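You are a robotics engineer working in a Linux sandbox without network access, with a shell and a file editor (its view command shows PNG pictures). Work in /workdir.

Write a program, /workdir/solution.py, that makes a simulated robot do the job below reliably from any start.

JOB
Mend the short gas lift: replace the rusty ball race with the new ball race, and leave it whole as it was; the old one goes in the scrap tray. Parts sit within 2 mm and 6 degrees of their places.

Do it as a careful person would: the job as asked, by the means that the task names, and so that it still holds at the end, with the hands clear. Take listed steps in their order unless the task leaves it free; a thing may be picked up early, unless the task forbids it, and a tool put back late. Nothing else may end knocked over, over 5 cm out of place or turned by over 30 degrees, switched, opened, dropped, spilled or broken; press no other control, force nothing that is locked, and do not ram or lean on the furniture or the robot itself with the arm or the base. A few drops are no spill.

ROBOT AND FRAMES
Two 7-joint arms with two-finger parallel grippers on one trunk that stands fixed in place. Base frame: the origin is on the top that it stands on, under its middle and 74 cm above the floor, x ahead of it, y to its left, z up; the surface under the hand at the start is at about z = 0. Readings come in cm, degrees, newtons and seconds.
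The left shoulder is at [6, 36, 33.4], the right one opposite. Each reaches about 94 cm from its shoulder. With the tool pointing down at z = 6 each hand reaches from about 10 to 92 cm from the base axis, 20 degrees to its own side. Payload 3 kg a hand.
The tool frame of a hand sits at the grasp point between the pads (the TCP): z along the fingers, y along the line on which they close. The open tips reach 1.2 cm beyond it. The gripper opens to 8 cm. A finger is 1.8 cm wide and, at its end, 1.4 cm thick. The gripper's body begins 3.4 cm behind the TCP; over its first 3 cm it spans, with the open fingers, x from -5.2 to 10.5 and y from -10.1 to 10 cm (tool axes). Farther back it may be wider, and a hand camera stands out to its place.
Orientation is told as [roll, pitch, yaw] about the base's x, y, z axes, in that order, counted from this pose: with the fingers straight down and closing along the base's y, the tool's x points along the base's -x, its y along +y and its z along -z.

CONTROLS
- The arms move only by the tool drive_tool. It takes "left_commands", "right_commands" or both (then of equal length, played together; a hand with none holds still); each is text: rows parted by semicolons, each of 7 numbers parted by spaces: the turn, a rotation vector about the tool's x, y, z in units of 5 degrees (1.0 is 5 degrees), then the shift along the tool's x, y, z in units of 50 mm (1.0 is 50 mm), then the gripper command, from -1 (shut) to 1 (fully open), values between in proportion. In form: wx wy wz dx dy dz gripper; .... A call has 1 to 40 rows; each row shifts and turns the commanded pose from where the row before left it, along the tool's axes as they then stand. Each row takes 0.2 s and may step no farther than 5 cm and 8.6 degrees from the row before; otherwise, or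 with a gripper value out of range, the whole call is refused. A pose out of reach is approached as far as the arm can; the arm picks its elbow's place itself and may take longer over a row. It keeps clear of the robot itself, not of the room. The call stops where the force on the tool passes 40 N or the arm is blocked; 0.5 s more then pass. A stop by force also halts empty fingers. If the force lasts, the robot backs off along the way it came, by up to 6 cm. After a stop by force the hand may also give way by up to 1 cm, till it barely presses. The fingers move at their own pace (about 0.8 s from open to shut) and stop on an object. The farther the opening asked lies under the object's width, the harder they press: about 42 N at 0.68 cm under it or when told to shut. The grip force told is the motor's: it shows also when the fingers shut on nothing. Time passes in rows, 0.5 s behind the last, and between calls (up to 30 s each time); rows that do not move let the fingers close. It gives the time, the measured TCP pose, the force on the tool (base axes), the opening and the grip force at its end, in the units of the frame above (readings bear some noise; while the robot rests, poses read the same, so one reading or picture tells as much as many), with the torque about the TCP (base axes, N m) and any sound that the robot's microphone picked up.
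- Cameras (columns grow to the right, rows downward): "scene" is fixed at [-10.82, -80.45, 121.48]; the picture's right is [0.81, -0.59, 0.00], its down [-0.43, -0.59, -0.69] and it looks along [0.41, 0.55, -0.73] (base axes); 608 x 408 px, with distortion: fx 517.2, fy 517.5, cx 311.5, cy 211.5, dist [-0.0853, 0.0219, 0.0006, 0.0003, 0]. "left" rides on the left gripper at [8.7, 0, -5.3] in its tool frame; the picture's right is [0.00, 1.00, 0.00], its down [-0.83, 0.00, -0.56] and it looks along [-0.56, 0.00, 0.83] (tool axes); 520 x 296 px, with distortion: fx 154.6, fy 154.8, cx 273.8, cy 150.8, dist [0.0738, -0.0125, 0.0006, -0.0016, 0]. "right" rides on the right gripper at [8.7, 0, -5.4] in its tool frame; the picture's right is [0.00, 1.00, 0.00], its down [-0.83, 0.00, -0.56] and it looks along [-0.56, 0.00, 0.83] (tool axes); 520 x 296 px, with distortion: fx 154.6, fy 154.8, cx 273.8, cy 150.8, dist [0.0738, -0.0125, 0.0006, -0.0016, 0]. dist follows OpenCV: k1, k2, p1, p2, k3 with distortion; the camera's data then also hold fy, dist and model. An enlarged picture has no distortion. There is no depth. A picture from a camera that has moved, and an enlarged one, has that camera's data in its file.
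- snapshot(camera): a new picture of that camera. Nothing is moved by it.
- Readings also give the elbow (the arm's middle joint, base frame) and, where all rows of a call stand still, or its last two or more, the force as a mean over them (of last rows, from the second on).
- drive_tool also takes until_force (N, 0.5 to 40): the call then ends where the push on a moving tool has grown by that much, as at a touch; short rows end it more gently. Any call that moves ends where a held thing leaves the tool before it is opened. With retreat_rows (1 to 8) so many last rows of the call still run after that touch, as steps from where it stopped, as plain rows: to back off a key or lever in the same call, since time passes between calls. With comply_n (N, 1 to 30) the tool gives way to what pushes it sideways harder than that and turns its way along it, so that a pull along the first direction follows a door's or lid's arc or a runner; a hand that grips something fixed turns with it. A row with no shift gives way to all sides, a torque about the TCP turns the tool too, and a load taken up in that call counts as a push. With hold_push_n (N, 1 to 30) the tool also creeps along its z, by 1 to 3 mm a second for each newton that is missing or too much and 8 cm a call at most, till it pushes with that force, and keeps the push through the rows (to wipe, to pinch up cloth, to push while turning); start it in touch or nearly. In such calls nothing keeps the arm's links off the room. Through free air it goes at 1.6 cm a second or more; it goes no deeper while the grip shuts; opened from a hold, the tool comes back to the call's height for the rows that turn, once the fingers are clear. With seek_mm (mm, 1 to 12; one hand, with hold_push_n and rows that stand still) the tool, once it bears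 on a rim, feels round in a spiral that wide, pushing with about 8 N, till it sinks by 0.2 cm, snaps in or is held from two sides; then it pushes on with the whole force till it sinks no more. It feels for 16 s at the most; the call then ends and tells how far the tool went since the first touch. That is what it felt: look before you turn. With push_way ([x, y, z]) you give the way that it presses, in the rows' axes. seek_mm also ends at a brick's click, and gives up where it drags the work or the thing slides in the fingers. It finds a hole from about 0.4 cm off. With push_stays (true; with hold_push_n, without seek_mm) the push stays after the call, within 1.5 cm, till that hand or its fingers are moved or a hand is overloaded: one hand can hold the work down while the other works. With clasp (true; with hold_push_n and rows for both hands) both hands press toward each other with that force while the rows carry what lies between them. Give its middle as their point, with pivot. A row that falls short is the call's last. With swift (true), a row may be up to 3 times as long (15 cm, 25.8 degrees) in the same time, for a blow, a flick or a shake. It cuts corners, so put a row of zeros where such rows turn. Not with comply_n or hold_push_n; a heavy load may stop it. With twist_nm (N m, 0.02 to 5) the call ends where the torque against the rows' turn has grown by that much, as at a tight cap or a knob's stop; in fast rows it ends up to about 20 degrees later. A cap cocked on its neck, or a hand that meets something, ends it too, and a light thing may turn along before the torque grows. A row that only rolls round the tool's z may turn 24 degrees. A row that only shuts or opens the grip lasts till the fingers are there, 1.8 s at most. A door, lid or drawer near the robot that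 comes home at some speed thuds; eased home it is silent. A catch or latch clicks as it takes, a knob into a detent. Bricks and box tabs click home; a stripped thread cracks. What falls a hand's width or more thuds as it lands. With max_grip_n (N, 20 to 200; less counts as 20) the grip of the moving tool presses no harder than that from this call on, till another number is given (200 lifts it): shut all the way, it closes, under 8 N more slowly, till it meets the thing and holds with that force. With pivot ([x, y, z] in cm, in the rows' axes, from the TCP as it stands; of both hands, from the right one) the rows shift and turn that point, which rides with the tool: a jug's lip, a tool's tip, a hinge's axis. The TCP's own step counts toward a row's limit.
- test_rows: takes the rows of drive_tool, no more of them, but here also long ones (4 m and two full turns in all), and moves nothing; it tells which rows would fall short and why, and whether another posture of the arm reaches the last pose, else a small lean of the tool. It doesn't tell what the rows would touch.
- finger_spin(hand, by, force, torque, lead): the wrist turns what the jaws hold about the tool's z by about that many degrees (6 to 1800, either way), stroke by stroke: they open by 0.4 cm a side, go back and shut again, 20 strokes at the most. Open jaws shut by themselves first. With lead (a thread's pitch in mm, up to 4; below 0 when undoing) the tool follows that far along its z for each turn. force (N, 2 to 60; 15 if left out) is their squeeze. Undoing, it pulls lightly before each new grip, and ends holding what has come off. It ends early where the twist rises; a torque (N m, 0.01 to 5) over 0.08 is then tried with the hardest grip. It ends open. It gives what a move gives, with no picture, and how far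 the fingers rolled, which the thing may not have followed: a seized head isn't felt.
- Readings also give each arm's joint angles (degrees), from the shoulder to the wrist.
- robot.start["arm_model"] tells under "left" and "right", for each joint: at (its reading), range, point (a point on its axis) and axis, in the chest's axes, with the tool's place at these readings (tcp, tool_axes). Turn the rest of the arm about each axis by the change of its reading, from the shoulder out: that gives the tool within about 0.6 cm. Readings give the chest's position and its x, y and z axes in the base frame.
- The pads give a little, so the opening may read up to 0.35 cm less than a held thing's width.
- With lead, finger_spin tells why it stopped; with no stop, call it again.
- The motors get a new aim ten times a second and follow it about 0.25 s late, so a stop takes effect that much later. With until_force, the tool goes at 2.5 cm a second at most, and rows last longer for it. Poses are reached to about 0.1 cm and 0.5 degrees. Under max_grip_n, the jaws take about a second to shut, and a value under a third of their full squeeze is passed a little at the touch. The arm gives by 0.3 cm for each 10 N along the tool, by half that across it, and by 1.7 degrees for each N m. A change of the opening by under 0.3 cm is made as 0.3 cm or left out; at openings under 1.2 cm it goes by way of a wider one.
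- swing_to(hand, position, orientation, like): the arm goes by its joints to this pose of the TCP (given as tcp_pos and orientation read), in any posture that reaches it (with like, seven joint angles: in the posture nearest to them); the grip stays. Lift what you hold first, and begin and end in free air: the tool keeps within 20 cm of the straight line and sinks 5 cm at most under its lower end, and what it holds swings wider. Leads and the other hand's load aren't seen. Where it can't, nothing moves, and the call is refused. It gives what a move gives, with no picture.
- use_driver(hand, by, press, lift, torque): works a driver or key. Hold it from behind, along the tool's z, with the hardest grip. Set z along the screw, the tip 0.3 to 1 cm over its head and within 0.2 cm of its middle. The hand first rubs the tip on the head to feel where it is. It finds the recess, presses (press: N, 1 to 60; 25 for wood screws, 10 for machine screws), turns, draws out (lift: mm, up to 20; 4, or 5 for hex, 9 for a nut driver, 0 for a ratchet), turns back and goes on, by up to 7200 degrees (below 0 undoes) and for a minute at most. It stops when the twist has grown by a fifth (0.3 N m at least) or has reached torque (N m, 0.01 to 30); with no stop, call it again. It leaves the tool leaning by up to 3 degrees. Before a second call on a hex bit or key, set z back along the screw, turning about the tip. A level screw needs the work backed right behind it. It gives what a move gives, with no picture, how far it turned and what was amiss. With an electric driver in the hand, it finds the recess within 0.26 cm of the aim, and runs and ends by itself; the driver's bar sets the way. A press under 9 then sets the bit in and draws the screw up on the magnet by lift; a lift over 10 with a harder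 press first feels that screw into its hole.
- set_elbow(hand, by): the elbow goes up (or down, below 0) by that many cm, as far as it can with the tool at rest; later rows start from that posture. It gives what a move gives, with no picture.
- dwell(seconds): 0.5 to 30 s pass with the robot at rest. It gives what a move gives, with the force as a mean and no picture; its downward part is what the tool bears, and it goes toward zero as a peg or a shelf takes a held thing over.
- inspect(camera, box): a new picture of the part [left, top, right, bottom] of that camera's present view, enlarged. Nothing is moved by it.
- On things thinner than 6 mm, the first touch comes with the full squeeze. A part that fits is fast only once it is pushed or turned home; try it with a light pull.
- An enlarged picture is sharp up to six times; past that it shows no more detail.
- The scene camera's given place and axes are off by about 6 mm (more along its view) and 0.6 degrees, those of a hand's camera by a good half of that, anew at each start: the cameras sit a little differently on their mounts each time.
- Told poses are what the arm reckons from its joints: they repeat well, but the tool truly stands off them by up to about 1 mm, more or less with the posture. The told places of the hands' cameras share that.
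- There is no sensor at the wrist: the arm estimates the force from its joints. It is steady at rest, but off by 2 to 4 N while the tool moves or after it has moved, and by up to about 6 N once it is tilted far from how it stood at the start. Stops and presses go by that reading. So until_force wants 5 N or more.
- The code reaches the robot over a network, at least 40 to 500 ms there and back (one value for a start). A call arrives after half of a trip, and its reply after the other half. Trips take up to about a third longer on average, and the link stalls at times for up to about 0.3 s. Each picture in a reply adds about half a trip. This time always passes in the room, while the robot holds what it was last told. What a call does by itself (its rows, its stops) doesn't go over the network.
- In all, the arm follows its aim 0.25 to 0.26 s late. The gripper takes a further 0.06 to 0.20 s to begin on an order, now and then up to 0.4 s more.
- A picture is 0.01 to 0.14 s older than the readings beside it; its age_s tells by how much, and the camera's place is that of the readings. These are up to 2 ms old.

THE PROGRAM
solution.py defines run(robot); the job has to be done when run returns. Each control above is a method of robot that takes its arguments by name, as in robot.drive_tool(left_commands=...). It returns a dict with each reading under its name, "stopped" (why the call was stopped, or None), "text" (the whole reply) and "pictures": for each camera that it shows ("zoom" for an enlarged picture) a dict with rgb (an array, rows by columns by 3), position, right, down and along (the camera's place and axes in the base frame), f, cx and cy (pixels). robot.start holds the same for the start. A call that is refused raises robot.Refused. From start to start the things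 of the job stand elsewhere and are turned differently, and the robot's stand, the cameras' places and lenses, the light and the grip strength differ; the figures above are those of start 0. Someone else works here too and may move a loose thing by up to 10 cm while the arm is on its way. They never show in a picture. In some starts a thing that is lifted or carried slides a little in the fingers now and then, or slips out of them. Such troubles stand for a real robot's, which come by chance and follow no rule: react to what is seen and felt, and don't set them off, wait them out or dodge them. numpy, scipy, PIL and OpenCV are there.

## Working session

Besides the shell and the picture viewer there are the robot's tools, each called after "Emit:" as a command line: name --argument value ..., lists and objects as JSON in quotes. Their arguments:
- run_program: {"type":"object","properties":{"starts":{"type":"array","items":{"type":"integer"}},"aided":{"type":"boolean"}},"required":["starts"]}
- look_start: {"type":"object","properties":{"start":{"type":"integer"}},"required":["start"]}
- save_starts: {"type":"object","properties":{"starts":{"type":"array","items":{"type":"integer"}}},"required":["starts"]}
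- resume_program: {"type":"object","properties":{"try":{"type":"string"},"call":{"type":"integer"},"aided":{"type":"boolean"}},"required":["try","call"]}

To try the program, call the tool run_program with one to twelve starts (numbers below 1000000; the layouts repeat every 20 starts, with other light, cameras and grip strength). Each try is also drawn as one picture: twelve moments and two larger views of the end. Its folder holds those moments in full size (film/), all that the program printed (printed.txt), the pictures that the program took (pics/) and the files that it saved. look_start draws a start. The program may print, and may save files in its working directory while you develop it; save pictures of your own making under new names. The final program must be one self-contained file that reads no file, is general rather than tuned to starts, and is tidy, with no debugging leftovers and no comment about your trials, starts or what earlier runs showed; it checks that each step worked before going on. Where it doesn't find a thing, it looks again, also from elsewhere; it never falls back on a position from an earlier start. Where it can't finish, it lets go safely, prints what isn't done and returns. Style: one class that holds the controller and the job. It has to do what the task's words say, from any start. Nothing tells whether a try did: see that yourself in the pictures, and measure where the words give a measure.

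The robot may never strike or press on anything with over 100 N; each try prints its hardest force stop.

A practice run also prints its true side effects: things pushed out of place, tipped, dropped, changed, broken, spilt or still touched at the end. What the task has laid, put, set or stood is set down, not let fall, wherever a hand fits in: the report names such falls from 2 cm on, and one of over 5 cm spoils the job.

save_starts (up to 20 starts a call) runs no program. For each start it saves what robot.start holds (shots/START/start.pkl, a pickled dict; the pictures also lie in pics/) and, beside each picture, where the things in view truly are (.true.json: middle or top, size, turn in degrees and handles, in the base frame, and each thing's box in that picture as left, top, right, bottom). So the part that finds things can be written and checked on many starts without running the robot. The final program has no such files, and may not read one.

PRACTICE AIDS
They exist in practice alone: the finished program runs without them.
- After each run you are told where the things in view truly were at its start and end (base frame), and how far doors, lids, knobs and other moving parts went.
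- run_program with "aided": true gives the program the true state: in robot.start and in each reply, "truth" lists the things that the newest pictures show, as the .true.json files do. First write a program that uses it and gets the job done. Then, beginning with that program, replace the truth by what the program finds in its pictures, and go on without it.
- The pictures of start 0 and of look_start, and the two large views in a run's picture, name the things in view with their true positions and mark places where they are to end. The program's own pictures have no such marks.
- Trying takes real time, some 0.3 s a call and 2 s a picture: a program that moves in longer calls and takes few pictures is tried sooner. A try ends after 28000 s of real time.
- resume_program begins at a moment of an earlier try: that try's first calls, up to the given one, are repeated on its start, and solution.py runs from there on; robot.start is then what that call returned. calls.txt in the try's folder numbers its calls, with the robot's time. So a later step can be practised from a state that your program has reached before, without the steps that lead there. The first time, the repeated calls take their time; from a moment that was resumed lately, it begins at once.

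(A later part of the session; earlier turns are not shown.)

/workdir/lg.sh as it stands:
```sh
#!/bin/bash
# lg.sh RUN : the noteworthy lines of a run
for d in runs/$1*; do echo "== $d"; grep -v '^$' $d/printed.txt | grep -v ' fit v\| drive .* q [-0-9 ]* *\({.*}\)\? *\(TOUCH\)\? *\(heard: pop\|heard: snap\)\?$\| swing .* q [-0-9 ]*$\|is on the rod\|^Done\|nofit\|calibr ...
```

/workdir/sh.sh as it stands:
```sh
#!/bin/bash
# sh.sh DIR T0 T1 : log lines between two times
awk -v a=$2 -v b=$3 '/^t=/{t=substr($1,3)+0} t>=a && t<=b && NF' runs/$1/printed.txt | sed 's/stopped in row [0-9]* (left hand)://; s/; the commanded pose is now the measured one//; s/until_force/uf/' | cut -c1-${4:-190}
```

```bash
cd /workdir && sed -i "s/|^Done/|^Done\\\\|^Not done\\\\|slipped out/" lg.sh && ./lg.sh 035 | grep -v 'heard: thud$\|scan.* 0\.0[0-9]* \[\|practice ends' | sed 's/F \[[^]]*\]//' | cut -c1-150
```

```text
== runs/035_start220
t=118.3 FORCED DROP outer tube [32.01, -22.0, 34.35]
== runs/035_start221
t=131.4 FORCED DROP outer tube [32.1, -21.94, 34.4]
== runs/035_start222
t=114.9 FORCED DROP outer tube [37.09, 6.57, 34.31]
t=122.6   scan v028 outer tube 0.33 [32.4 -9.3  3.3] [0.17 0.98 0.  ] 5.0s
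t=136.7   scan v031 outer tube 0.23 [32.1  2.6  3.3] [0. 1. 0.] 3.8s
t=155.2   scan v035 outer tube 0.27 [50.7 -2.2  3.3] [-0.98  0.17  0.  ] 5.9s
t=177.7   scan v039 outer tube 0.13 [37.   3.1  3.3] [0. 1. 0.] 4.4s
t=190.9   scan v042 outer tube 0.41 [ 32.2 -10.5   3.3] [0.17 0.98 0.  ] 2.1s
t=218.8   scan v047 outer tube 0.35 [ 32.5 -10.4   3.3] [0. 1. 0.] 2.3s
t=227.8 DRAG outer tube
Stopping, as the hand cannot get to the outer tube.
== runs/035_start225
t=115.8 FORCED DROP outer tube [41.48, 23.0, 16.88]
t=127.6   scan v028 outer tube 0.25 [35.2 25.   5.9] [0. 0. 1.] 8.5s
t=140.4 DRAG outer tube
Stopping, as the hand cannot get to the outer tube.
== runs/035_start227
t=112.9 FORCED DROP outer tube [38.05, 17.99, 34.33]
t=121.3   scan v028 outer tube 0.52 [37.  23.5  3.4] [0. 1. 0.] 5.3s
== runs/035_start228
t=114.4 FORCED DROP outer tube [39.43, 11.29, 34.36]
t=123.0   scan v028 outer tube 0.16 [37.9 14.3  3.3] [0. 1. 0.] 2.1s
t=132.8   scan v030 outer tube 0.1 [46.6 19.   3.3] [-0.17  0.98  0.  ] 5.1s
t=143.7   scan v032 outer tube 0.14 [25.2 -1.9  3.3] [-0.98  0.17  0.  ] 2.0s
t=149.5   scan v034 outer tube 0.14 [47.7 -0.3  3.3] [0. 1. 0.] 2.1s
t=157.2   scan v036 outer tube 0.42 [68.9  4.   3.3] [0. 1. 0.] 5.5s
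t=181.0   scan v040 outer tube 0.14 [25.6  1.8  3.3] [-0.98  0.17  0.  ] 1.2s
t=189.0   scan v042 outer tube 0.19 [51.3 51.6  3.3] [1. 0. 0.] 3.0s
t=210.0   scan v046 outer tube 0.13 [ 47.7 -25.7   3.3] [0. 1. 0.] 1.5s
t=219.7   scan v048 outer tube 0.59 [71.5 44.9  3.3] [0. 1. 0.] 3.8s
t=219.7 DRAG outer tube
Stopping, as the hand cannot get to the outer tube.
== runs/035_start230
t=124.0 FORCED DROP outer tube [41.0, 21.03, 24.83]
t=135.7   scan v028 outer tube 0.18 [35.9 23.6  3.3] [-0.87  0.5   0.  ] 10.2s
t=154.6   scan v032 outer tube 0.15 [37.   6.8  3.3] [0. 1. 0.] 3.6s
t=162.1   scan v034 outer tube 0.27 [26.6 27.6  3.3] [-0.94  0.34  0.  ] 2.9s
t=224.2 #124 drive [40.97, 20.96, 8.35] [0.0, -44.9, 179.8]  w 6.05 q 17 23 1 128 12 72 -171   the force on the tool passed its limit at 40 N (the rea
t=236.5   scan v040 outer tube 0.29 [40.4 21.4  5.8] [0. 0. 1.] 3.6s
t=288.3   scan v046 outer tube 0.27 [40.8 21.8  5.8] [0. 0. 1.] 4.3s
t=369.1   scan v052 outer tube 0.53 [51.8 13.2  3.3] [1. 0. 0.] 5.1s
t=387.9 #189 swing [54.71, 12.88, 36.6] [0.7, 40.6, 1.3]  w 7.46 q 19 23 0 81 14 114 22  stopped (left hand): the arm was blocked (hand on something o
t=428.2   scan v060 outer tube 0.54 [45.1 24.2  3.3] [1. 0. 0.] 4.0s
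Stopping, as the outer tube could not be picked up.
== runs/035_start234
t=109.5 FORCED DROP outer tube [36.32, 7.44, 34.39]
t=118.5   scan v028 outer tube 0.32 [33.5  4.3  3.3] [0.17 0.98 0.  ] 1.7s
t=127.0   scan v030 outer tube 0.29 [29.8  5.6  3.3] [0.98 0.17 0.  ] 2.3s
== runs/035_start235
Stopping, as the outer tube could not be set down.
== runs/035_start239
t=147.9 FORCED DROP outer tube [41.99, -5.48, 12.98]
t=175.9   scan v032 outer tube 0.34 [42.  -5.4  5.9] [0. 0. 1.] 3.5s
```

```bash
cd /workdir && ./sh.sh 035_start235 105 150 170 | sed 's/F \[[^]]*\]//' | head -40; echo; ./sh.sh 035_start230 160 440 170 | sed 's/F \[[^]]*\]//; s/met [0-9.]*//' | grep -v 'drive.* q [-0-9 ]*$' | grep -v 'swing.*\[[-0-9.]*, [-0-9.]*, -*0\.[0-9]\]' | head -60
```

```text
t=107.0 #65 drive [34.51, 9.0, 4.06] [-0.1, 0.0, -0.1]  w 3.26 q 42 16 1 156 -2 8 45  
t=110.4 #66 drive [34.53, 9.01, 2.16] [0.0, 0.0, -0.1]  w 3.1 q 42 20 1 154 -3 6 45 {'uf': 6} TOUCH
t=111.7 #67 drive [34.54, 9.01, 2.15] [0.0, 0.0, -0.1]  w 4.42 q 42 20 1 154 -3 6 45  
t=113.6 #68 drive [34.51, 9.03, 6.62] [-0.1, -0.1, -0.1]  w 4.42 q 41 10 2 157 -2 13 44  
t=113.6   fit v022 nylon washer [35.46  9.05  1.1 ]  merit 1.63 met 0.06 ERR [ 0.06 -0.05  0.  ] tilt 0
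t=116.0 #70 drive [34.49, 9.06, 8.67] [-0.1, -0.1, -0.1]  w 4.42 q 41 6 2 157 -1 16 44  
t=118.1 #71 drive [34.5, 8.98, 26.51] [0.0, -0.1, -0.1]  w 4.42 q 40 -22 4 152 2 50 42  
t=120.4 #72 swing [32.02, -17.09, 26.45] [0.0, 0.0, -0.1]  w 4.42 q 62 11 1 114 0 54 64  
t=120.4   fit v023 outer tube [ 32.03 -17.06  15.47]  merit 1.43 met 0.79 ERR [ 0.03 -0.06 -0.03] tilt 0
t=122.8 #74 drive [32.03, -17.06, 26.46] [-0.1, 0.0, -0.1]  w 6.21 q 62 11 2 114 0 54 64  
t=123.9 #75 drive [32.03, -17.06, 26.46] [-0.1, 0.0, -0.1]  w 6.21 q 62 11 2 114 0 54 64  
t=127.6 #76 drive [32.04, -17.05, 19.92] [0.0, 0.0, -0.1]  w 6.21 q 62 17 2 117 -1 46 64 {'uf': 8} 
t=129.2 #77 drive [32.06, -17.07, 19.57] [-0.1, 0.0, -0.1]  w 6.21 q 62 17 2 118 -1 46 64 {'uf': 8} 
t=131.2 #78 drive [32.06, -17.07, 19.57] [-0.1, 0.0, -0.1]  w 4.77 q 62 17 2 118 -1 46 64  
t=132.8 #79 drive [32.0, -17.02, 21.74] [-0.1, 0.0, -0.1]  w 4.77 q 62 15 2 117 -1 48 64  
t=134.9 #80 drive [32.0, -17.05, 21.69] [0.1, 0.0, -0.1]  w 4.77 q 62 15 2 117 -1 48 64  
t=137.3 #81 drive [32.04, -17.01, 31.08] [0.1, 0.0, -0.1]  w 4.8 q 61 8 3 111 -1 61 64  
t=139.1 #83 drive [32.04, -17.02, 31.08] [0.1, 0.0, -0.1]  w 4.8 q 61 8 3 111 -1 61 64  
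t=140.9 #85 drive [32.03, -17.02, 31.08] [0.1, 0.0, -0.1]  w 4.8 q 61 8 3 111 -1 61 64  
t=142.0 #86 drive [32.04, -17.02, 31.08] [0.1, 0.0, -0.1]  w 4.8 q 61 8 3 111 -1 61 64  
t=143.8 #88 drive [32.03, -17.02, 31.08] [0.1, 0.0, -0.1]  w 4.8 q 61 8 3 111 -1 61 64  
t=144.8 #89 drive [32.03, -17.02, 31.08] [0.1, 0.0, -0.1]  w 4.8 q 61 8 3 111 -1 61 64  
t=146.5 #91 drive [32.04, -17.02, 31.08] [0.1, 0.0, -0.1]  w 4.8 q 61 8 3 111 -1 61 64  
t=147.6 #92 drive [32.04, -17.02, 31.08] [0.1, 0.0, -0.1]  w 4.8 q 61 8 3 111 -1 61 64  
t=149.4 #94 drive [32.03, -17.02, 31.08] [0.1, 0.0, -0.1]  w 4.8 q 61 8 3 111 -1 61 64  
Stopping, as the outer tube could not be set down.
Not done: take the lift apart.
Not done: put the rusty race in the scrap tray.
Not done: put the lift together with the new race.
Not done: press the cap home.
Not done: check that the rusty race is still in the tray.

t=162.1   scan v034 outer tube 0.27 [26.6 27.6  3.3] [-0.94  0.34  0.  ] 2.9s
t=162.1   fit v035 outer tube [27.52 28.78  2.12] [ 0.826 -0.538  0.168] merit 1.27  ERR [ 0.22  0.08 -0.38] tilt 90
t=175.3 #110 swing [29.95, 27.12, 36.44] [0.1, 35.3, -33.1]  w 7.56 q 24 -30 1 142 -5 103 -8  
t=185.2 #111 drive [30.0, 27.19, 13.64] [0.2, 35.3, -33.0]  w 7.56 q 23 -6 1 158 -6 63 -5 {'uf': 10} 
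t=185.2   fit v037 outer tube [27.41 28.64  2.5 ] [ 0.864 -0.487  0.124] merit 1.45  ERR [ 0.11 -0.06 -0.  ] tilt 90
t=188.8 #113 drive [29.88, 27.05, 7.46] [0.2, 35.4, -33.0]  w 7.56 q 22 6 1 158 -7 52 -3 {'uf': 10} 
t=188.8   fit v038 outer tube [27.37 28.65  2.55] [ 0.866 -0.472  0.168] merit 1.53  ERR [ 0.07 -0.05  0.05] tilt 90
t=192.7 #116 drive [29.81, 27.05, 3.41] [0.2, 35.4, -33.0]  w 7.56 q 22 14 1 156 -9 44 -2 {'uf': 8} 
t=194.0 #117 drive [29.81, 27.05, 3.03] [0.2, 35.3, -33.0]  w 7.56 q 22 15 1 156 -9 44 -2 {'uf': 8} 
t=205.0 #121 swing [40.97, 21.01, 44.34] [0.0, -45.0, -179.8]  w 4.93 q 18 -4 -2 107 13 120 -162  
t=218.9 #122 drive [40.95, 21.01, 11.05] [0.1, -45.0, -179.8]  w 4.93 q 17 20 0 129 13 75 -171 {'uf': 10} 
t=223.0 #123 drive [41.06, 21.04, 8.36] [0.0, -44.9, -179.7]  w 4.93 q 17 24 1 128 13 72 -171 {'uf': 6} TOUCH
t=224.2 #124 drive [40.97, 20.96, 8.35] [0.0, -44.9, 179.8]  w 6.05 q 17 23 1 128 12 72 -171   the force on the tool passed its limit at 40 N (the read
t=234.7   nofit v039 outer tube score 0.24 
t=236.5   scan v040 outer tube 0.29 [40.4 21.4  5.8] [0. 0. 1.] 3.6s
t=236.5   fit v041 outer tube [42.18 21.22  3.84] [-0.022  0.009 -1.   ] merit 1.29  ERR [ 0.48  0.02 -1.16] tilt 180
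t=256.4 #138 swing [42.3, 21.21, 36.41] [-0.8, -45.9, -179.4]  w 7.53 q 20 0 -4 113 12 111 -164  
t=264.6 #139 drive [42.02, 21.23, 17.9] [-0.9, -45.9, -179.3]  w 7.53 q 16 14 1 126 11 86 -169 {'uf': 10} 
t=264.6   fit v043 outer tube [41.64 21.25  4.8 ] [ 0.024  0.011 -1.   ] merit 1.39  ERR [-0.06  0.05 -0.2 ] tilt 180
t=268.0 #141 drive [41.45, 21.25, 12.45] [-0.9, -45.9, -179.3]  w 7.53 q 16 19 1 127 12 78 -170 {'uf': 10} 
t=268.0   fit v044 outer tube [41.69 21.24  4.85] [ 0.014  0.003 -1.   ] merit 1.53  ERR [-0.01  0.04 -0.15] tilt 180
t=271.9 #144 drive [41.46, 21.24, 8.33] [-0.9, -45.8, -179.3]  w 7.53 q 15 24 2 127 12 74 -170 {'uf': 8} 
t=273.2 #145 drive [41.43, 21.27, 7.94] [-0.9, -45.8, -179.3]  w 7.53 q 15 25 2 127 12 73 -170 {'uf': 8} 
t=280.5 #149 swing [41.82, 21.39, 44.45] [-0.7, -45.6, -179.4]  w 0.0 q 12 -2 3 105 12 121 -162  stopped (left hand): the held thing left the tool hea
The outer tube has slipped out of the fingers.
t=286.6   fit v045 outer tube [42.25 21.68  5.76] [-0.049 -0.013  0.999] merit 0.99  
t=288.3   scan v046 outer tube 0.27 [40.8 21.8  5.8] [0. 0. 1.] 4.3s
t=288.3   fit v047 outer tube [42.63 21.71  3.82] [-0.019  0.009 -1.   ] merit 1.28  
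t=309.5 #161 swing [42.69, 21.74, 36.41] [-1.0, -45.5, -179.3]  w 7.53 q 19 1 -4 113 11 111 -165  
t=317.7 #162 drive [42.5, 21.71, 17.7] [-1.0, -45.6, -179.3]  w 7.53 q 15 14 1 125 11 85 -169 {'uf': 10} 
t=317.7   fit v049 outer tube [42.07 21.72  4.82] [ 0.023 -0.006 -1.   ] merit 1.48  
t=321.1 #164 drive [41.95, 21.72, 12.22] [-1.0, -45.6, -179.3]  w 7.53 q 15 20 2 127 11 78 -170 {'uf': 10} 
t=321.1   fit v050 outer tube [42.13 21.73  4.85] [ 0.009  0.004 -1.   ] merit 1.39  
t=325.1 #167 drive [41.91, 21.79, 8.12] [-1.0, -45.5, -179.3]  w 7.53 q 14 25 2 126 11 73 -170 {'uf': 8} 
t=326.4 #168 drive [41.93, 21.77, 7.8] [-1.0, -45.5, -179.3]  w 7.53 q 14 25 2 126 11 73 -171 {'uf': 8} 
t=335.8 #172 swing [48.97, 12.97, 44.27] [0.2, 44.8, -179.8]  w 4.87 q 31 -30 0 145 -43 32 -118  
t=352.0 #173 drive [49.0, 12.99, 5.41] [0.2, 44.8, -179.8]  w 4.87 q 16 22 14 140 -133 33 -24 {'uf': 10} 
t=356.7 #174 drive [49.08, 13.03, 2.23] [0.2, 44.8, -179.8]  w 4.87 q 16 28 14 138 -136 37 -21 {'uf': 6} TOUCH
t=367.4   fit v051 outer tube [52.85 13.07  3.57] [0.113 0.05  0.992] merit 0.88  ERR [0.95 0.07 1.17] tilt 90
t=369.1   scan v052 outer tube 0.53 [51.8 13.2  3.3] [1. 0. 0.] 5.1s
t=369.1   fit v053 outer tube [52.06 12.92  2.09] [1.    0.008 0.008] merit 1.55  ERR [ 0.16 -0.08 -0.31] tilt 90
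t=387.9 #189 swing [54.71, 12.88, 36.6] [0.7, 40.6, 1.3]  w 7.46 q 19 23 0 81 14 114 22  stopped (left hand): the arm was blocked (hand on something ou
t=389.9   fit v055 outer tube [52.03 12.94  2.16] [1.    0.003 0.002] merit 1.59  ERR [ 0.13 -0.06 -0.24] tilt 90
t=396.4   fit v057 outer tube [51.97 12.95  2.18] [1.    0.005 0.016] merit 1.49  ERR [ 0.07 -0.05 -0.22] tilt 90
t=398.7   fit v058 outer tube [52.03 12.99  1.9 ] [ 1.     0.001 -0.004] merit 1.47  ERR [ 0.13 -0.01 -0.5 ] tilt 90
t=402.7 #201 drive [52.09, 12.96, 2.29] [-0.1, -0.1, 0.4]  w 7.46 q 25 30 2 132 -2 18 29 {'uf': 8} 
t=404.0 #202 drive [52.1, 12.95, 1.89] [-0.1, -0.1, 0.4]  w 7.46 q 25 30 2 132 -2 18 29 {'uf': 8} 
t=420.6 #208 drive [45.45, 24.01, 1.91] [0.0, -0.1, -0.2]  w 4.83 q 16 22 0 151 -2 7 18 {'uf': 6} TOUCH
t=426.7   nofit v059 outer tube score 0.34 
t=428.2   scan v060 outer tube 0.54 [45.1 24.2  3.3] [1. 0. 0.] 4.0s
t=428.2   fit v061 outer tube [45.36 23.95  2.11] [1.    0.    0.009] merit 1.57  ERR [ 0.16 -0.05 -0.29] tilt 90
```

```bash
cd /workdir && ls && cat job.py | sed -n 1,420p
```

```text
a1.py
ana.py
dbg.py
e1.py
e10.py
e11.py
e12.py
e2.py
e3.py
e4.py
e5.py
e6.py
e7.py
e8.py
e9.py
findcall.py
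job.py
job0.py
job_v1.py
job_v2.py
lg.sh
lib.py
merits.py
mk.sh
mont.py
mounts.pkl
mounts2.pkl
off.py
p5.py
p6.py
pics
runs
sh.sh
shots
solution.py
start0
stress.py
t1.py
t10.py
t11.py
t12.py
t13.py
t14.py
t15.py
t2.py
t3.py
t4.py
t5.py
t6.py
t7.py
t8.py
t9.py
tr.py
v
vis.py
"""Mends the short gas lift by swapping its rusty ball race for the new one.

The left hand takes the lift apart from the top, parks the parts on the kit's board,
puts the rusty race in the scrap tray and builds the lift up again on the new race.
Things are found by fitting their known outlines to the hand camera's pictures.
Lengths are in cm, angles in degrees and forces in newtons.
"""

from collections import namedtuple
from itertools import product
from types import SimpleNamespace

import cv2
import numpy as np
from scipy.optimize import least_squares
from scipy.spatial.transform import Rotation

UP = np.array([0.0, 0.0, 1.0])
DOWNWARD = np.diag([-1.0, 1.0, -1.0])  # the tool's axes, as columns, with the fingers down
TIP = 1.2  # from the TCP to the fingertips
ROW_TIME = 0.2
JOINT_MARGINS = np.array([6, 6, 6, 3, 6, 6, 15])
OPEN_SPACE = np.array([60.0, 38.0])  # up to this x and y the hand can turn freely between the walls
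RIGHT_HAND_REST = (24.0, -84.0, 48.0)
LOOKOUTS = np.array([(26, -6), (28, 12), (27, -24), (44, -22), (44, -2), (44, 16), (40, 38),
                     (60, 38), (58, 12)], float)
LOOKOUT_HEIGHT = 44.0
RING_PLACE, TUBE_PLACE = (-6, 20, 0), (8, 36, 0)  # where parts are best parked, from the lift
CELL = 0.5  # of the map of the bench
BENCH = np.stack(np.meshgrid(np.arange(0, 80, CELL), np.arange(-80, 80, CELL), indexing="ij"), -1)
HAND_BODY = np.array(list(product(np.linspace(-5.2, 10.5, 9), np.linspace(-10.1, 10.1, 11), (-3.4, -7))))

# Edges of a finger pad as the hand camera sees them: tool axes, y counted from the jaw's face.
PAD_EDGES = (((1.09, 0.81, -0.59), (1.09, 0.81, 0.61)),
             ((0.99, 0.68, -0.69), (-0.47, 0.68, -0.69)),
             ((-0.57, 0.08, -0.69), (-0.57, 0.6, -0.69)))

# Colours: lowest and highest log brightness, log red over green and log blue over green.
RED = ((3.2, 0.45, -0.4), (5.3, 1.5, 0.15))
BLUE = ((3.3, -1.0, 0.08), (5.6, -0.1, 0.8))
RUST = ((3.0, 0.17, -0.65), (5.0, 0.66, -0.12))
BRASS = ((3.9, -0.08, -0.75), (5.6, 0.22, -0.25))
GLARE = ((5.1, -0.15, -0.35), (5.6, 0.12, 0.1))
PALE = ((3.9, -0.17, -0.3), (5.6, 0.14, 0.12))
BLACK = ((2.0, -0.2, -0.3), (4.45, 0.17, 0.2))
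SLATE = ((3.0, -0.22, -0.17), (5.1, 0.1, 0.3))
WOOD = ((4.5, 0.0, -0.5), (5.6, 0.25, -0.18))

# profile: (radius, height) corners from foot to top; hole: radius of the hole in its top;
# seat: height of its foot over the rod's tip when it is in place;
# grip: height of the fingertips over its foot when it is taken off the rod.
Part = namedtuple("Part", "name profile hole colour seat grip")
RACE_PROFILE = ((1.25, 0.075), (1.25, 0.425))
LOWER_WASHER = Part("lower thrust washer", ((1.25, 0), (1.25, 0.3)), 0.45, PALE, -3.2, 0.09)
OLD_RACE = Part("rusty ball race", ((1.25, 0.075), (1.25, 0.4), (1.22, 0.425)), 0, RUST, -2.9, 0.15)
NEW_RACE = Part("new ball race", RACE_PROFILE, 0.45, BLUE, -2.9, 0.15)
UPPER_WASHER = LOWER_WASHER._replace(name="upper thrust washer", seat=-2.4)
TUBE = Part("outer tube", ((2.5, 0), (2.48, 6), (2.32, 9.7), (2.15, 10)), 0.47, BLACK, -11.8, 7.9)
NYLON_WASHER = Part("nylon washer", ((1.7, 0), (1.7, 0.3)), 0.45, PALE, -1.8, 0.06)
END_WASHER = Part("end washer", ((1.4, 0), (1.4, 0.4)), 0.45, BRASS + GLARE, -1.5, 0.12)
CAP = Part("retaining cap", ((1.2, 0), (1.2, 1.37), (1.07, 1.5)), 0, RED, -1.03, 0.2)
TRAY = Part("scrap tray", ((6, 0), (6, 2.5)), 0, SLATE, None, None)
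TRAY_WIDTH = 9.0
TRAY_FLOOR = 0.4
LIFT_HEIGHT = 21.4  # from the board to the rod's tip
BULKY = (TUBE, TRAY)
OVER_RACE = [UPPER_WASHER, TUBE, NYLON_WASHER, END_WASHER, CAP]
WORN = [LOWER_WASHER, OLD_RACE] + OVER_RACE
MENDED = [LOWER_WASHER, NEW_RACE] + OVER_RACE


class GasLiftJob:
    """Drives the robot, reads its pictures and does the job."""

    def __init__(self, robot):
        self.robot = robot
        self.readings = dict(robot.start)
        self.aim, self.aim_axes = self.tool_pose()
        self.opening = 8.0
        self.mount_turn, self.mount_shift = np.eye(3), np.zeros(3)
        self.rod_tip = None
        self.rod_sightings = []
        self.places = {}  # the last seen pose of each thing that is off the rod
        self.held = None
        self.failed_poses = []  # where picking up or putting down has not worked
        self.snapped = False
        self.floor = self.relief = None  # heights of the bench, bare and with what stands on it

    # ------------------------------------------------------------------ arm

    def call(self, control, **arguments):
        reply = getattr(self.robot, control)(**arguments)
        self.readings.update(reply)
        self.snapped |= "snap" in reply["text"]
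        return reply

    @staticmethod
    def pose_in(readings):
        turn = Rotation.from_euler("xyz", readings["left_orientation"], degrees=True)
        return np.array(readings["left_tcp_pos"], float), turn.as_matrix() @ DOWNWARD

    def tool_pose(self):
        return self.pose_in(self.readings)

    def drive(self, rows, **options):
        """Plays rows, each a turn and a shift in the tool's axes."""
        grip = self.opening / 4 - 1
        text = ";".join(" ".join(f"{value:.5f}" for value in (*np.divide(row, 5), grip))
                        for row in rows)
        reply = self.call("drive_tool", left_commands=text, **options)
        if reply["stopped"]:
            self.aim, self.aim_axes = self.tool_pose()
        return reply

    def move(self, position, speed=8.0, guard=None):
        """Moves in a straight line; False if it fell short, as at a push of `guard`."""
        options = {"until_force": guard} if guard else {}
        start, axes = self.aim, self.aim_axes
        way = position - start
        count = int(np.linalg.norm(way) / (speed * ROW_TIME)) + 1
        for done in range(0, count, 40):
            rows = [np.r_[0, 0, 0, way @ axes / count]] * min(40, count - done)
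            stopped = self.drive(rows, **options)["stopped"]
            if stopped and "row's line" in stopped:
                self.aim = start + way * ((self.aim - start) @ way) / (way @ way)
                self.aim_axes = axes
            if stopped:
                return False
        self.aim = start + way
        if np.linalg.norm(self.tool_pose()[0] - self.aim) < 1.8:
            return True
        self.aim, self.aim_axes = self.tool_pose()
        return False

    def move_to_height(self, height, **options):
        return self.move(np.r_[self.aim[:2], height], **options)

    def set_opening(self, opening):
        self.opening = opening
        self.drive([np.zeros(6)])

    def arm_pose(self, hand, angles):
        """The TCP, the tool's axes and each joint's point and axis at these joint angles."""
        model = self.robot.start["arm_model"][hand]
        turn = np.array(self.robot.start["chest axes"]).T
        shift = np.array(self.robot.start["chest position"])
        changes = np.subtract(angles, model["at"])[:, None] * model["axis"]
        steps = Rotation.from_rotvec(changes, degrees=True).as_matrix()
        joints = []
        for step, point, axis in zip(steps, model["point"], model["axis"]):
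            joints.append((turn @ point + shift, turn @ axis))
            shift = shift + turn @ (point - step @ point)
            turn = turn @ step
        return turn @ model["tcp"] + shift, turn @ np.array(model["tool_axes"]).T, joints

    def posture(self, position, axes, hand="left"):
        """Elbow-up joint angles for a pose, or None if it is out of reach."""
        def error(angles):
            tcp, tool, _ = self.arm_pose(hand, angles)
            twist = Rotation.from_matrix(tool.T @ axes).as_rotvec()
            return np.r_[tcp - position, 20 * twist, 0.01 * angles[2]]

        model = self.robot.start["arm_model"][hand]
        low, high = np.transpose(model["range"]) + [JOINT_MARGINS, -JOINT_MARGINS]
        reach = np.subtract(position, model["point"][0])
        heading = -np.degrees(np.arctan2(reach[1], reach[0]))
        roll = heading + np.degrees(np.arctan2(-axes[0, 1], axes[1, 1]))
        middle = (low[6] + high[6]) / 2
        guess = [heading, 15, 0, 110, 0, 70, (roll - middle + 180) % 360 - 180 + middle]
        fit = least_squares(error, np.clip(guess, low + 1, high - 1), bounds=(low, high), max_nfev=30)
        return fit.x if np.linalg.norm(fit.fun[:6]) < 0.3 and abs(fit.x[2]) < 10 else None

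    def swing(self, position, axes=DOWNWARD, hand="left"):
        """Goes by the joints to a pose in free air; False if it did not get there."""
        angles = self.posture(position, axes, hand)
        if angles is None:
            return False
        orientation = Rotation.from_matrix(axes @ DOWNWARD).as_euler("xyz", degrees=True).tolist()
        for preference in ({"like": angles.tolist()}, {}):
            try:
                reply = self.call("swing_to", hand=hand, position=[float(value) for value in position],
                                  orientation=orientation, **preference)
            except self.robot.Refused:
                continue
            if reply["stopped"]:
                self.aim, self.aim_axes = self.tool_pose()
            elif hand == "left":
                self.aim, self.aim_axes = np.array(position, float), axes
            return not reply["stopped"]
        return False

    def travel_height(self, axes):
        """The TCP's height at which the hand passes over the lift, turning to `axes` on the way."""
        hanging = TIP + (self.held.grip if self.held else 0)
        turning = np.abs(axes - self.aim_axes).max() > 0.2 or axes[2, 2] > -0.95
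        return self.rod_tip[2] + 3 + hanging + 10 * turning

    def travel(self, point, axes=DOWNWARD):
        """Rises and goes over a point, or as near as the open space allows; False if it fell short."""
        height = self.travel_height(axes)
        if self.aim[2] < height - 0.5:
            risen = np.r_[np.minimum(self.aim[:2], OPEN_SPACE), height]
            if not (self.move_to_height(min(self.aim[2] + 2, height), speed=5) and self.move(risen, speed=15)):
                return False
        target = np.r_[np.minimum(point[:2], OPEN_SPACE), height]
        there = np.allclose(target, self.aim, atol=0.25) and np.allclose(axes, self.aim_axes)
        return there or self.swing(target, axes)

    # ------------------------------------------------------------- pictures

    def look(self, centre=None, radius=None):
        """An enlarged picture of a ball of space, or else of all that the hand camera sees."""
        lens = self.robot.start["pictures"]["left"]
        size = np.array(lens["rgb"].shape[1::-1])
        low, high = np.zeros(2), size
        if centre is not None:
            spot = self.in_camera(centre)
            middle = lens["f"] * spot[:2] / spot[2] + [lens["cx"], lens["cy"]]
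            half = max(lens["f"] * radius * np.linalg.norm(spot) / spot[2] ** 2, 24)
            low, high = np.clip(middle - half, 0, size - 48), np.clip(middle + half, 48, size)
        box = [int(value) for value in (*low, *high)]
        return self.develop(self.call("inspect", camera="left", box=box)["pictures"]["zoom"])

    def in_camera(self, point):
        """A point in the hand camera's axes, as the hand stands now."""
        lens = self.robot.start["pictures"]["left"]
        (tcp, axes), (first_tcp, first_axes) = self.tool_pose(), self.pose_in(self.robot.start)
        sight = first_tcp + first_axes @ axes.T @ (point - tcp) - lens["position"]
        return self.mount_turn @ [lens["right"], lens["down"], lens["along"]] @ sight + self.mount_shift

    def develop(self, picture):
        """A picture's true viewpoint with its maps of colour and edges."""
        axes = self.mount_turn @ [picture["right"], picture["down"], picture["along"]]
        rgb = cv2.GaussianBlur(picture["rgb"].astype(np.float32), (0, 0), 1.2)
        red, green, blue = cv2.split(np.log(rgb + 8))
        dx, dy = (cv2.Sobel(rgb, -1, *order, scale=1 / 160) for order in ((1, 0), (0, 1)))
        xx, xy, yy = (dx * dx).sum(2), (dx * dy).sum(2), (dy * dy).sum(2)
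        grain = float(np.sqrt(np.median(xx + yy)))
        slants = np.dstack([xx - yy, 2 * xy]) / (xx + yy + (2.5 * grain + 0.02) ** 2)[..., None]
        return SimpleNamespace(
            eye=picture["position"] - self.mount_shift @ axes, axes=axes, f=picture["f"],
            middle=np.array([picture["cx"], picture["cy"]]), size=np.array(red.shape[::-1]),
            colours=np.dstack([(red + green + blue) / 3, red - green, blue - green]),
            gradients=np.dstack([xx, xy, yy]), grain=grain, slants=cv2.GaussianBlur(slants, (0, 0), 2))

    @staticmethod
    def project(view, points):
        spots = (points - view.eye) @ view.axes.T
        return view.f * spots[..., :2] / np.maximum(spots[..., 2:], 0.1) + view.middle

    def in_frame(self, view, points):
        pixels = self.project(view, points)
        return np.all((pixels > 2) & (pixels < view.size - 3), axis=-1)

    @staticmethod
    def sample(image, pixels):
        """An image's values at a table of pixels; zero outside it."""
        return cv2.remap(image, pixels.astype(np.float32), None, cv2.INTER_LINEAR)

    @staticmethod
    def is_colour(colours, colour):
        return np.any([np.all((colours >= low) & (colours <= high), axis=-1)
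                       for low, high in zip(colour[::2], colour[1::2])], axis=0)

    # --------------------------------------------------------------- shapes

    @staticmethod
    def straight_edges(edges, spacing):
        """Points and tangents along straight edges, which are given by their ends."""
        points, tangents = [], []
        for start, end in np.array(edges, float):
            length = np.linalg.norm(end - start)
            points.append(np.linspace(start, end, int(length / spacing) + 1))
            tangents.append(np.tile((end - start) / length, (len(points[-1]), 1)))
        return np.concatenate(points), np.concatenate(tangents)

    @staticmethod
    def height(part):
        return part.profile[0][1] + part.profile[-1][1]

    @staticmethod
    def width(part):
        return 2 * part.profile[0][0]

    def tray_outline(self, centre, lengthwise, eye):
        """Each tray wall's rim or foot, whichever lies outmost from the eye, and points inside."""
        half = np.array([self.width(TRAY) * lengthwise, TRAY_WIDTH * np.cross(UP, lengthwise)]) / 2
        edges = []
        for out, along in (half, -half, half[::-1], -half[::-1]):
            inward = -out / np.linalg.norm(out)
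            levels = (centre + out + 0.15 * inward + 1.2 * UP, centre + out + 0.3 * inward - 1.2 * UP)
            middle = min(levels, key=lambda point: inward @ (point - eye) / (eye - point)[2])
            edges.append((middle - 0.75 * along, middle + 0.75 * along))
        inside = np.array(list(product((-0.7, -0.2, 0.2, 0.7), (-0.6, -0.4, 0.4, 0.6))))
        return *self.straight_edges(edges, 0.4), centre + inside @ half

    def round_outline(self, part, centre, axis, eye):
        """The edges of a round part that show from the eye, and points inside it."""
        first = np.cross(axis, np.eye(3)[np.abs(axis).argmin()])
        first /= np.linalg.norm(first)
        angles = np.linspace(0, 2 * np.pi, 60, endpoint=False)[:, None]
        out = np.cos(angles) * first + np.sin(angles) * np.cross(axis, first)
        around = np.cross(axis, out)
        foot = centre - self.height(part) / 2 * axis
        (radius, bottom), (_, top) = part.profile[0], part.profile[-1]
        corners = np.array([(0, bottom), *part.profile, (0, top)], float)
        rings = foot + corners[:, :1, None] * out + corners[:, 1:, None] * axis
        steps = np.diff(corners, axis=0)
        facing = [((rise * out - widening * axis) * (eye - ring)).sum(1)
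                  for (widening, rise), ring in zip(steps, rings)]
        edges = []
        for index in range(1, len(steps)):
            below, above = facing[index - 1] > 0, facing[index] > 0
            square = abs(steps[index - 1] @ steps[index]) < 0.1
            shows = (below ^ above) | (below & square & (index in (1, len(steps) - 1)))
            edges.append((rings[index][shows], around[shows]))
            if steps[index, 1] > 0.5:
                for k in np.nonzero(above != np.roll(above, 1))[0]:
                    share = facing[index][k] / (facing[index][k] - facing[index][k - 1])
                    ends = (1 - share) * rings[index:index + 2, k] + share * rings[index:index + 2, k - 1]
                    edges.append(self.straight_edges([ends], radius / 9))
        if part.hole and facing[-1][0] > 0:
            edges.append((foot + top * axis + part.hole * out[::3], around[::3]))
        levels = (0.2, 0.5, 0.9) if top > radius else (1, 1, 1)
        inside = [foot + level * top * axis + share * radius * out[::5]
                  for level, share in zip(levels, (0.5, 0.85, 0.7))]
        return *(np.concatenate(column) for column in zip(*edges)), np.concatenate(inside)

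    def shape(self, view, points, tangents, inside):
        """What a picture can show of an outline, with the normals of its edges in the picture."""
        shown = self.in_frame(view, points)
        along = self.project(view, points + 0.01 * tangents) - self.project(view, points)
        normals = along[:, ::-1] * [-1, 1] / (np.linalg.norm(along, axis=1, keepdims=True) + 1e-12)
        return SimpleNamespace(view=view, points=points[shown], normals=normals[shown],
                               inside=inside[self.in_frame(view, inside)])

    def shape_of(self, view, part, centre, axis):
        if part is TRAY:
            return self.shape(view, *self.tray_outline(centre, axis, view.eye))
        return self.shape(view, *self.round_outline(part, centre, axis, view.eye))

    # -------------------------------------------------------------- fitting

    def likeness(self, shape, colour, shifts):
        """How well a picture's colours and edges agree with a shape at each of many shifts."""
        view, scores = shape.view, np.zeros(len(shifts))
        if len(shape.points) < 20 or len(shape.inside) < 4:
            return scores
        coloured = self.is_colour(view.colours, colour).astype(np.float32)
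        nx, ny = shape.normals.T
        slants = np.stack([nx * nx - ny * ny, 2 * nx * ny], 1)
        for batch in np.array_split(np.arange(len(shifts)), len(shifts) // 4000 + 1):
            share = self.sample(coloured, self.project(view, shape.inside + shifts[batch, None])).mean(1)
            batch, share = batch[share > 0.25], share[share > 0.25]
            if len(batch):
                seen = self.sample(view.slants, self.project(view, shape.points + shifts[batch, None]))
                scores[batch] = share * (seen * slants).sum(2).mean(1)
        return scores

    def nearest_edges(self, shape, pixels, reach):
        """The best edge within reach across the shape at each pixel, and how clear it is."""
        offsets = np.arange(-reach - 1, reach + 1.01, 0.5)
        across = pixels[:, None] + offsets[:, None] * shape.normals[:, None]
        xx, xy, yy = cv2.split(self.sample(shape.view.gradients, across))
        nx, ny = shape.normals[:, :1], shape.normals[:, 1:]
        power = np.maximum(xx * nx * nx + 2 * xy * nx * ny + yy * ny * ny, 0)
        strength, offsets = np.sqrt(power), offsets[1:-1]
        before, here, after = strength[:, :-2], strength[:, 1:-1], strength[:, 2:]
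        is_edge = (here >= before) & (here > after) & (power > 0.8 * (xx + yy))[:, 1:-1]
        clarity = is_edge * here / (here + 4 * shape.view.grain + 0.05) * np.exp(-(offsets / reach) ** 2 / 2)
        best = np.arange(len(pixels)), clarity.argmax(1)
        summit = 0.25 * (before - after)[best] / np.minimum((before - 2 * here + after)[best], -1e-9)
        offset = offsets[best[1]] + np.clip(summit, -0.5, 0.5)
        return pixels + offset[:, None] * shape.normals, clarity[best]

    def align(self, shapes, pivot, shift, stiffness, reaches=(6, 3, 2)):
        """Shifts and turns shapes together onto the edges in their pictures.

        Gives the turn about the pivot, the shift and the share of the edges that were met.
        """
        def pixels(shape, change):
            turn = Rotation.from_rotvec(change[3:], degrees=True)
            return self.project(shape.view, pivot + turn.apply(shape.points - pivot) + change[:3])

        def misses(change):
            return np.concatenate([((pixels(shape, change) - edges) * shape.normals).sum(1)
                                   for shape, (edges, _) in zip(shapes, seen)])

        def error(change):
            miss = np.sqrt(clarity) * misses(change) * 3 / reach
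            softened = np.sign(miss) * np.sqrt(np.log1p(miss * miss)) * reach / 3
            return np.r_[softened, stiffness * (change - start)]

        change = start = np.r_[shift, 0, 0, 0]
        for reach in reaches:
            seen = [self.nearest_edges(shape, pixels(shape, change), reach) for shape in shapes]
            clarity = np.concatenate([clear for _, clear in seen])
            change = least_squares(error, change, max_nfev=25).x
        met = np.mean((np.abs(misses(change)) < 1.2) & (clarity > 0.2))
        return Rotation.from_rotvec(change[3:], degrees=True).as_matrix(), change[:3], met

    def match(self, view, part, guesses, span, rise):
        """The (score, centre, axis) that suit a picture, best first.

        They lie within `span` sideways and `rise` upward of the guessed (centre, axis) pairs.
        """
        matches = []
        others = [pose.centre for other, pose in self.places.items() if other not in (part, self.held, TRAY)]
        for centre, axis in guesses:
            sight = centre - view.eye
            step = 2.5 * np.linalg.norm(sight) / view.f
            sizes = (step, step, 2 * step * abs(sight[2]) / self.width(part))
            xs, ys, zs = [size * np.arange(-int(extent / size + 0.5), int(extent / size + 0.5) + 1)
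                          for extent, size in zip((*np.broadcast_to(span, 2), rise), sizes)]
            shape = self.shape_of(view, part, centre, axis)
            sideways = np.stack(np.meshgrid(xs, ys, 0), -1).reshape(-1, 3)
            for z in zs:
                shifts = sideways + z * sight / sight[2]
                scores = self.likeness(shape, part.colour, shifts)
                for taken in others if part is not TRAY else ():
```

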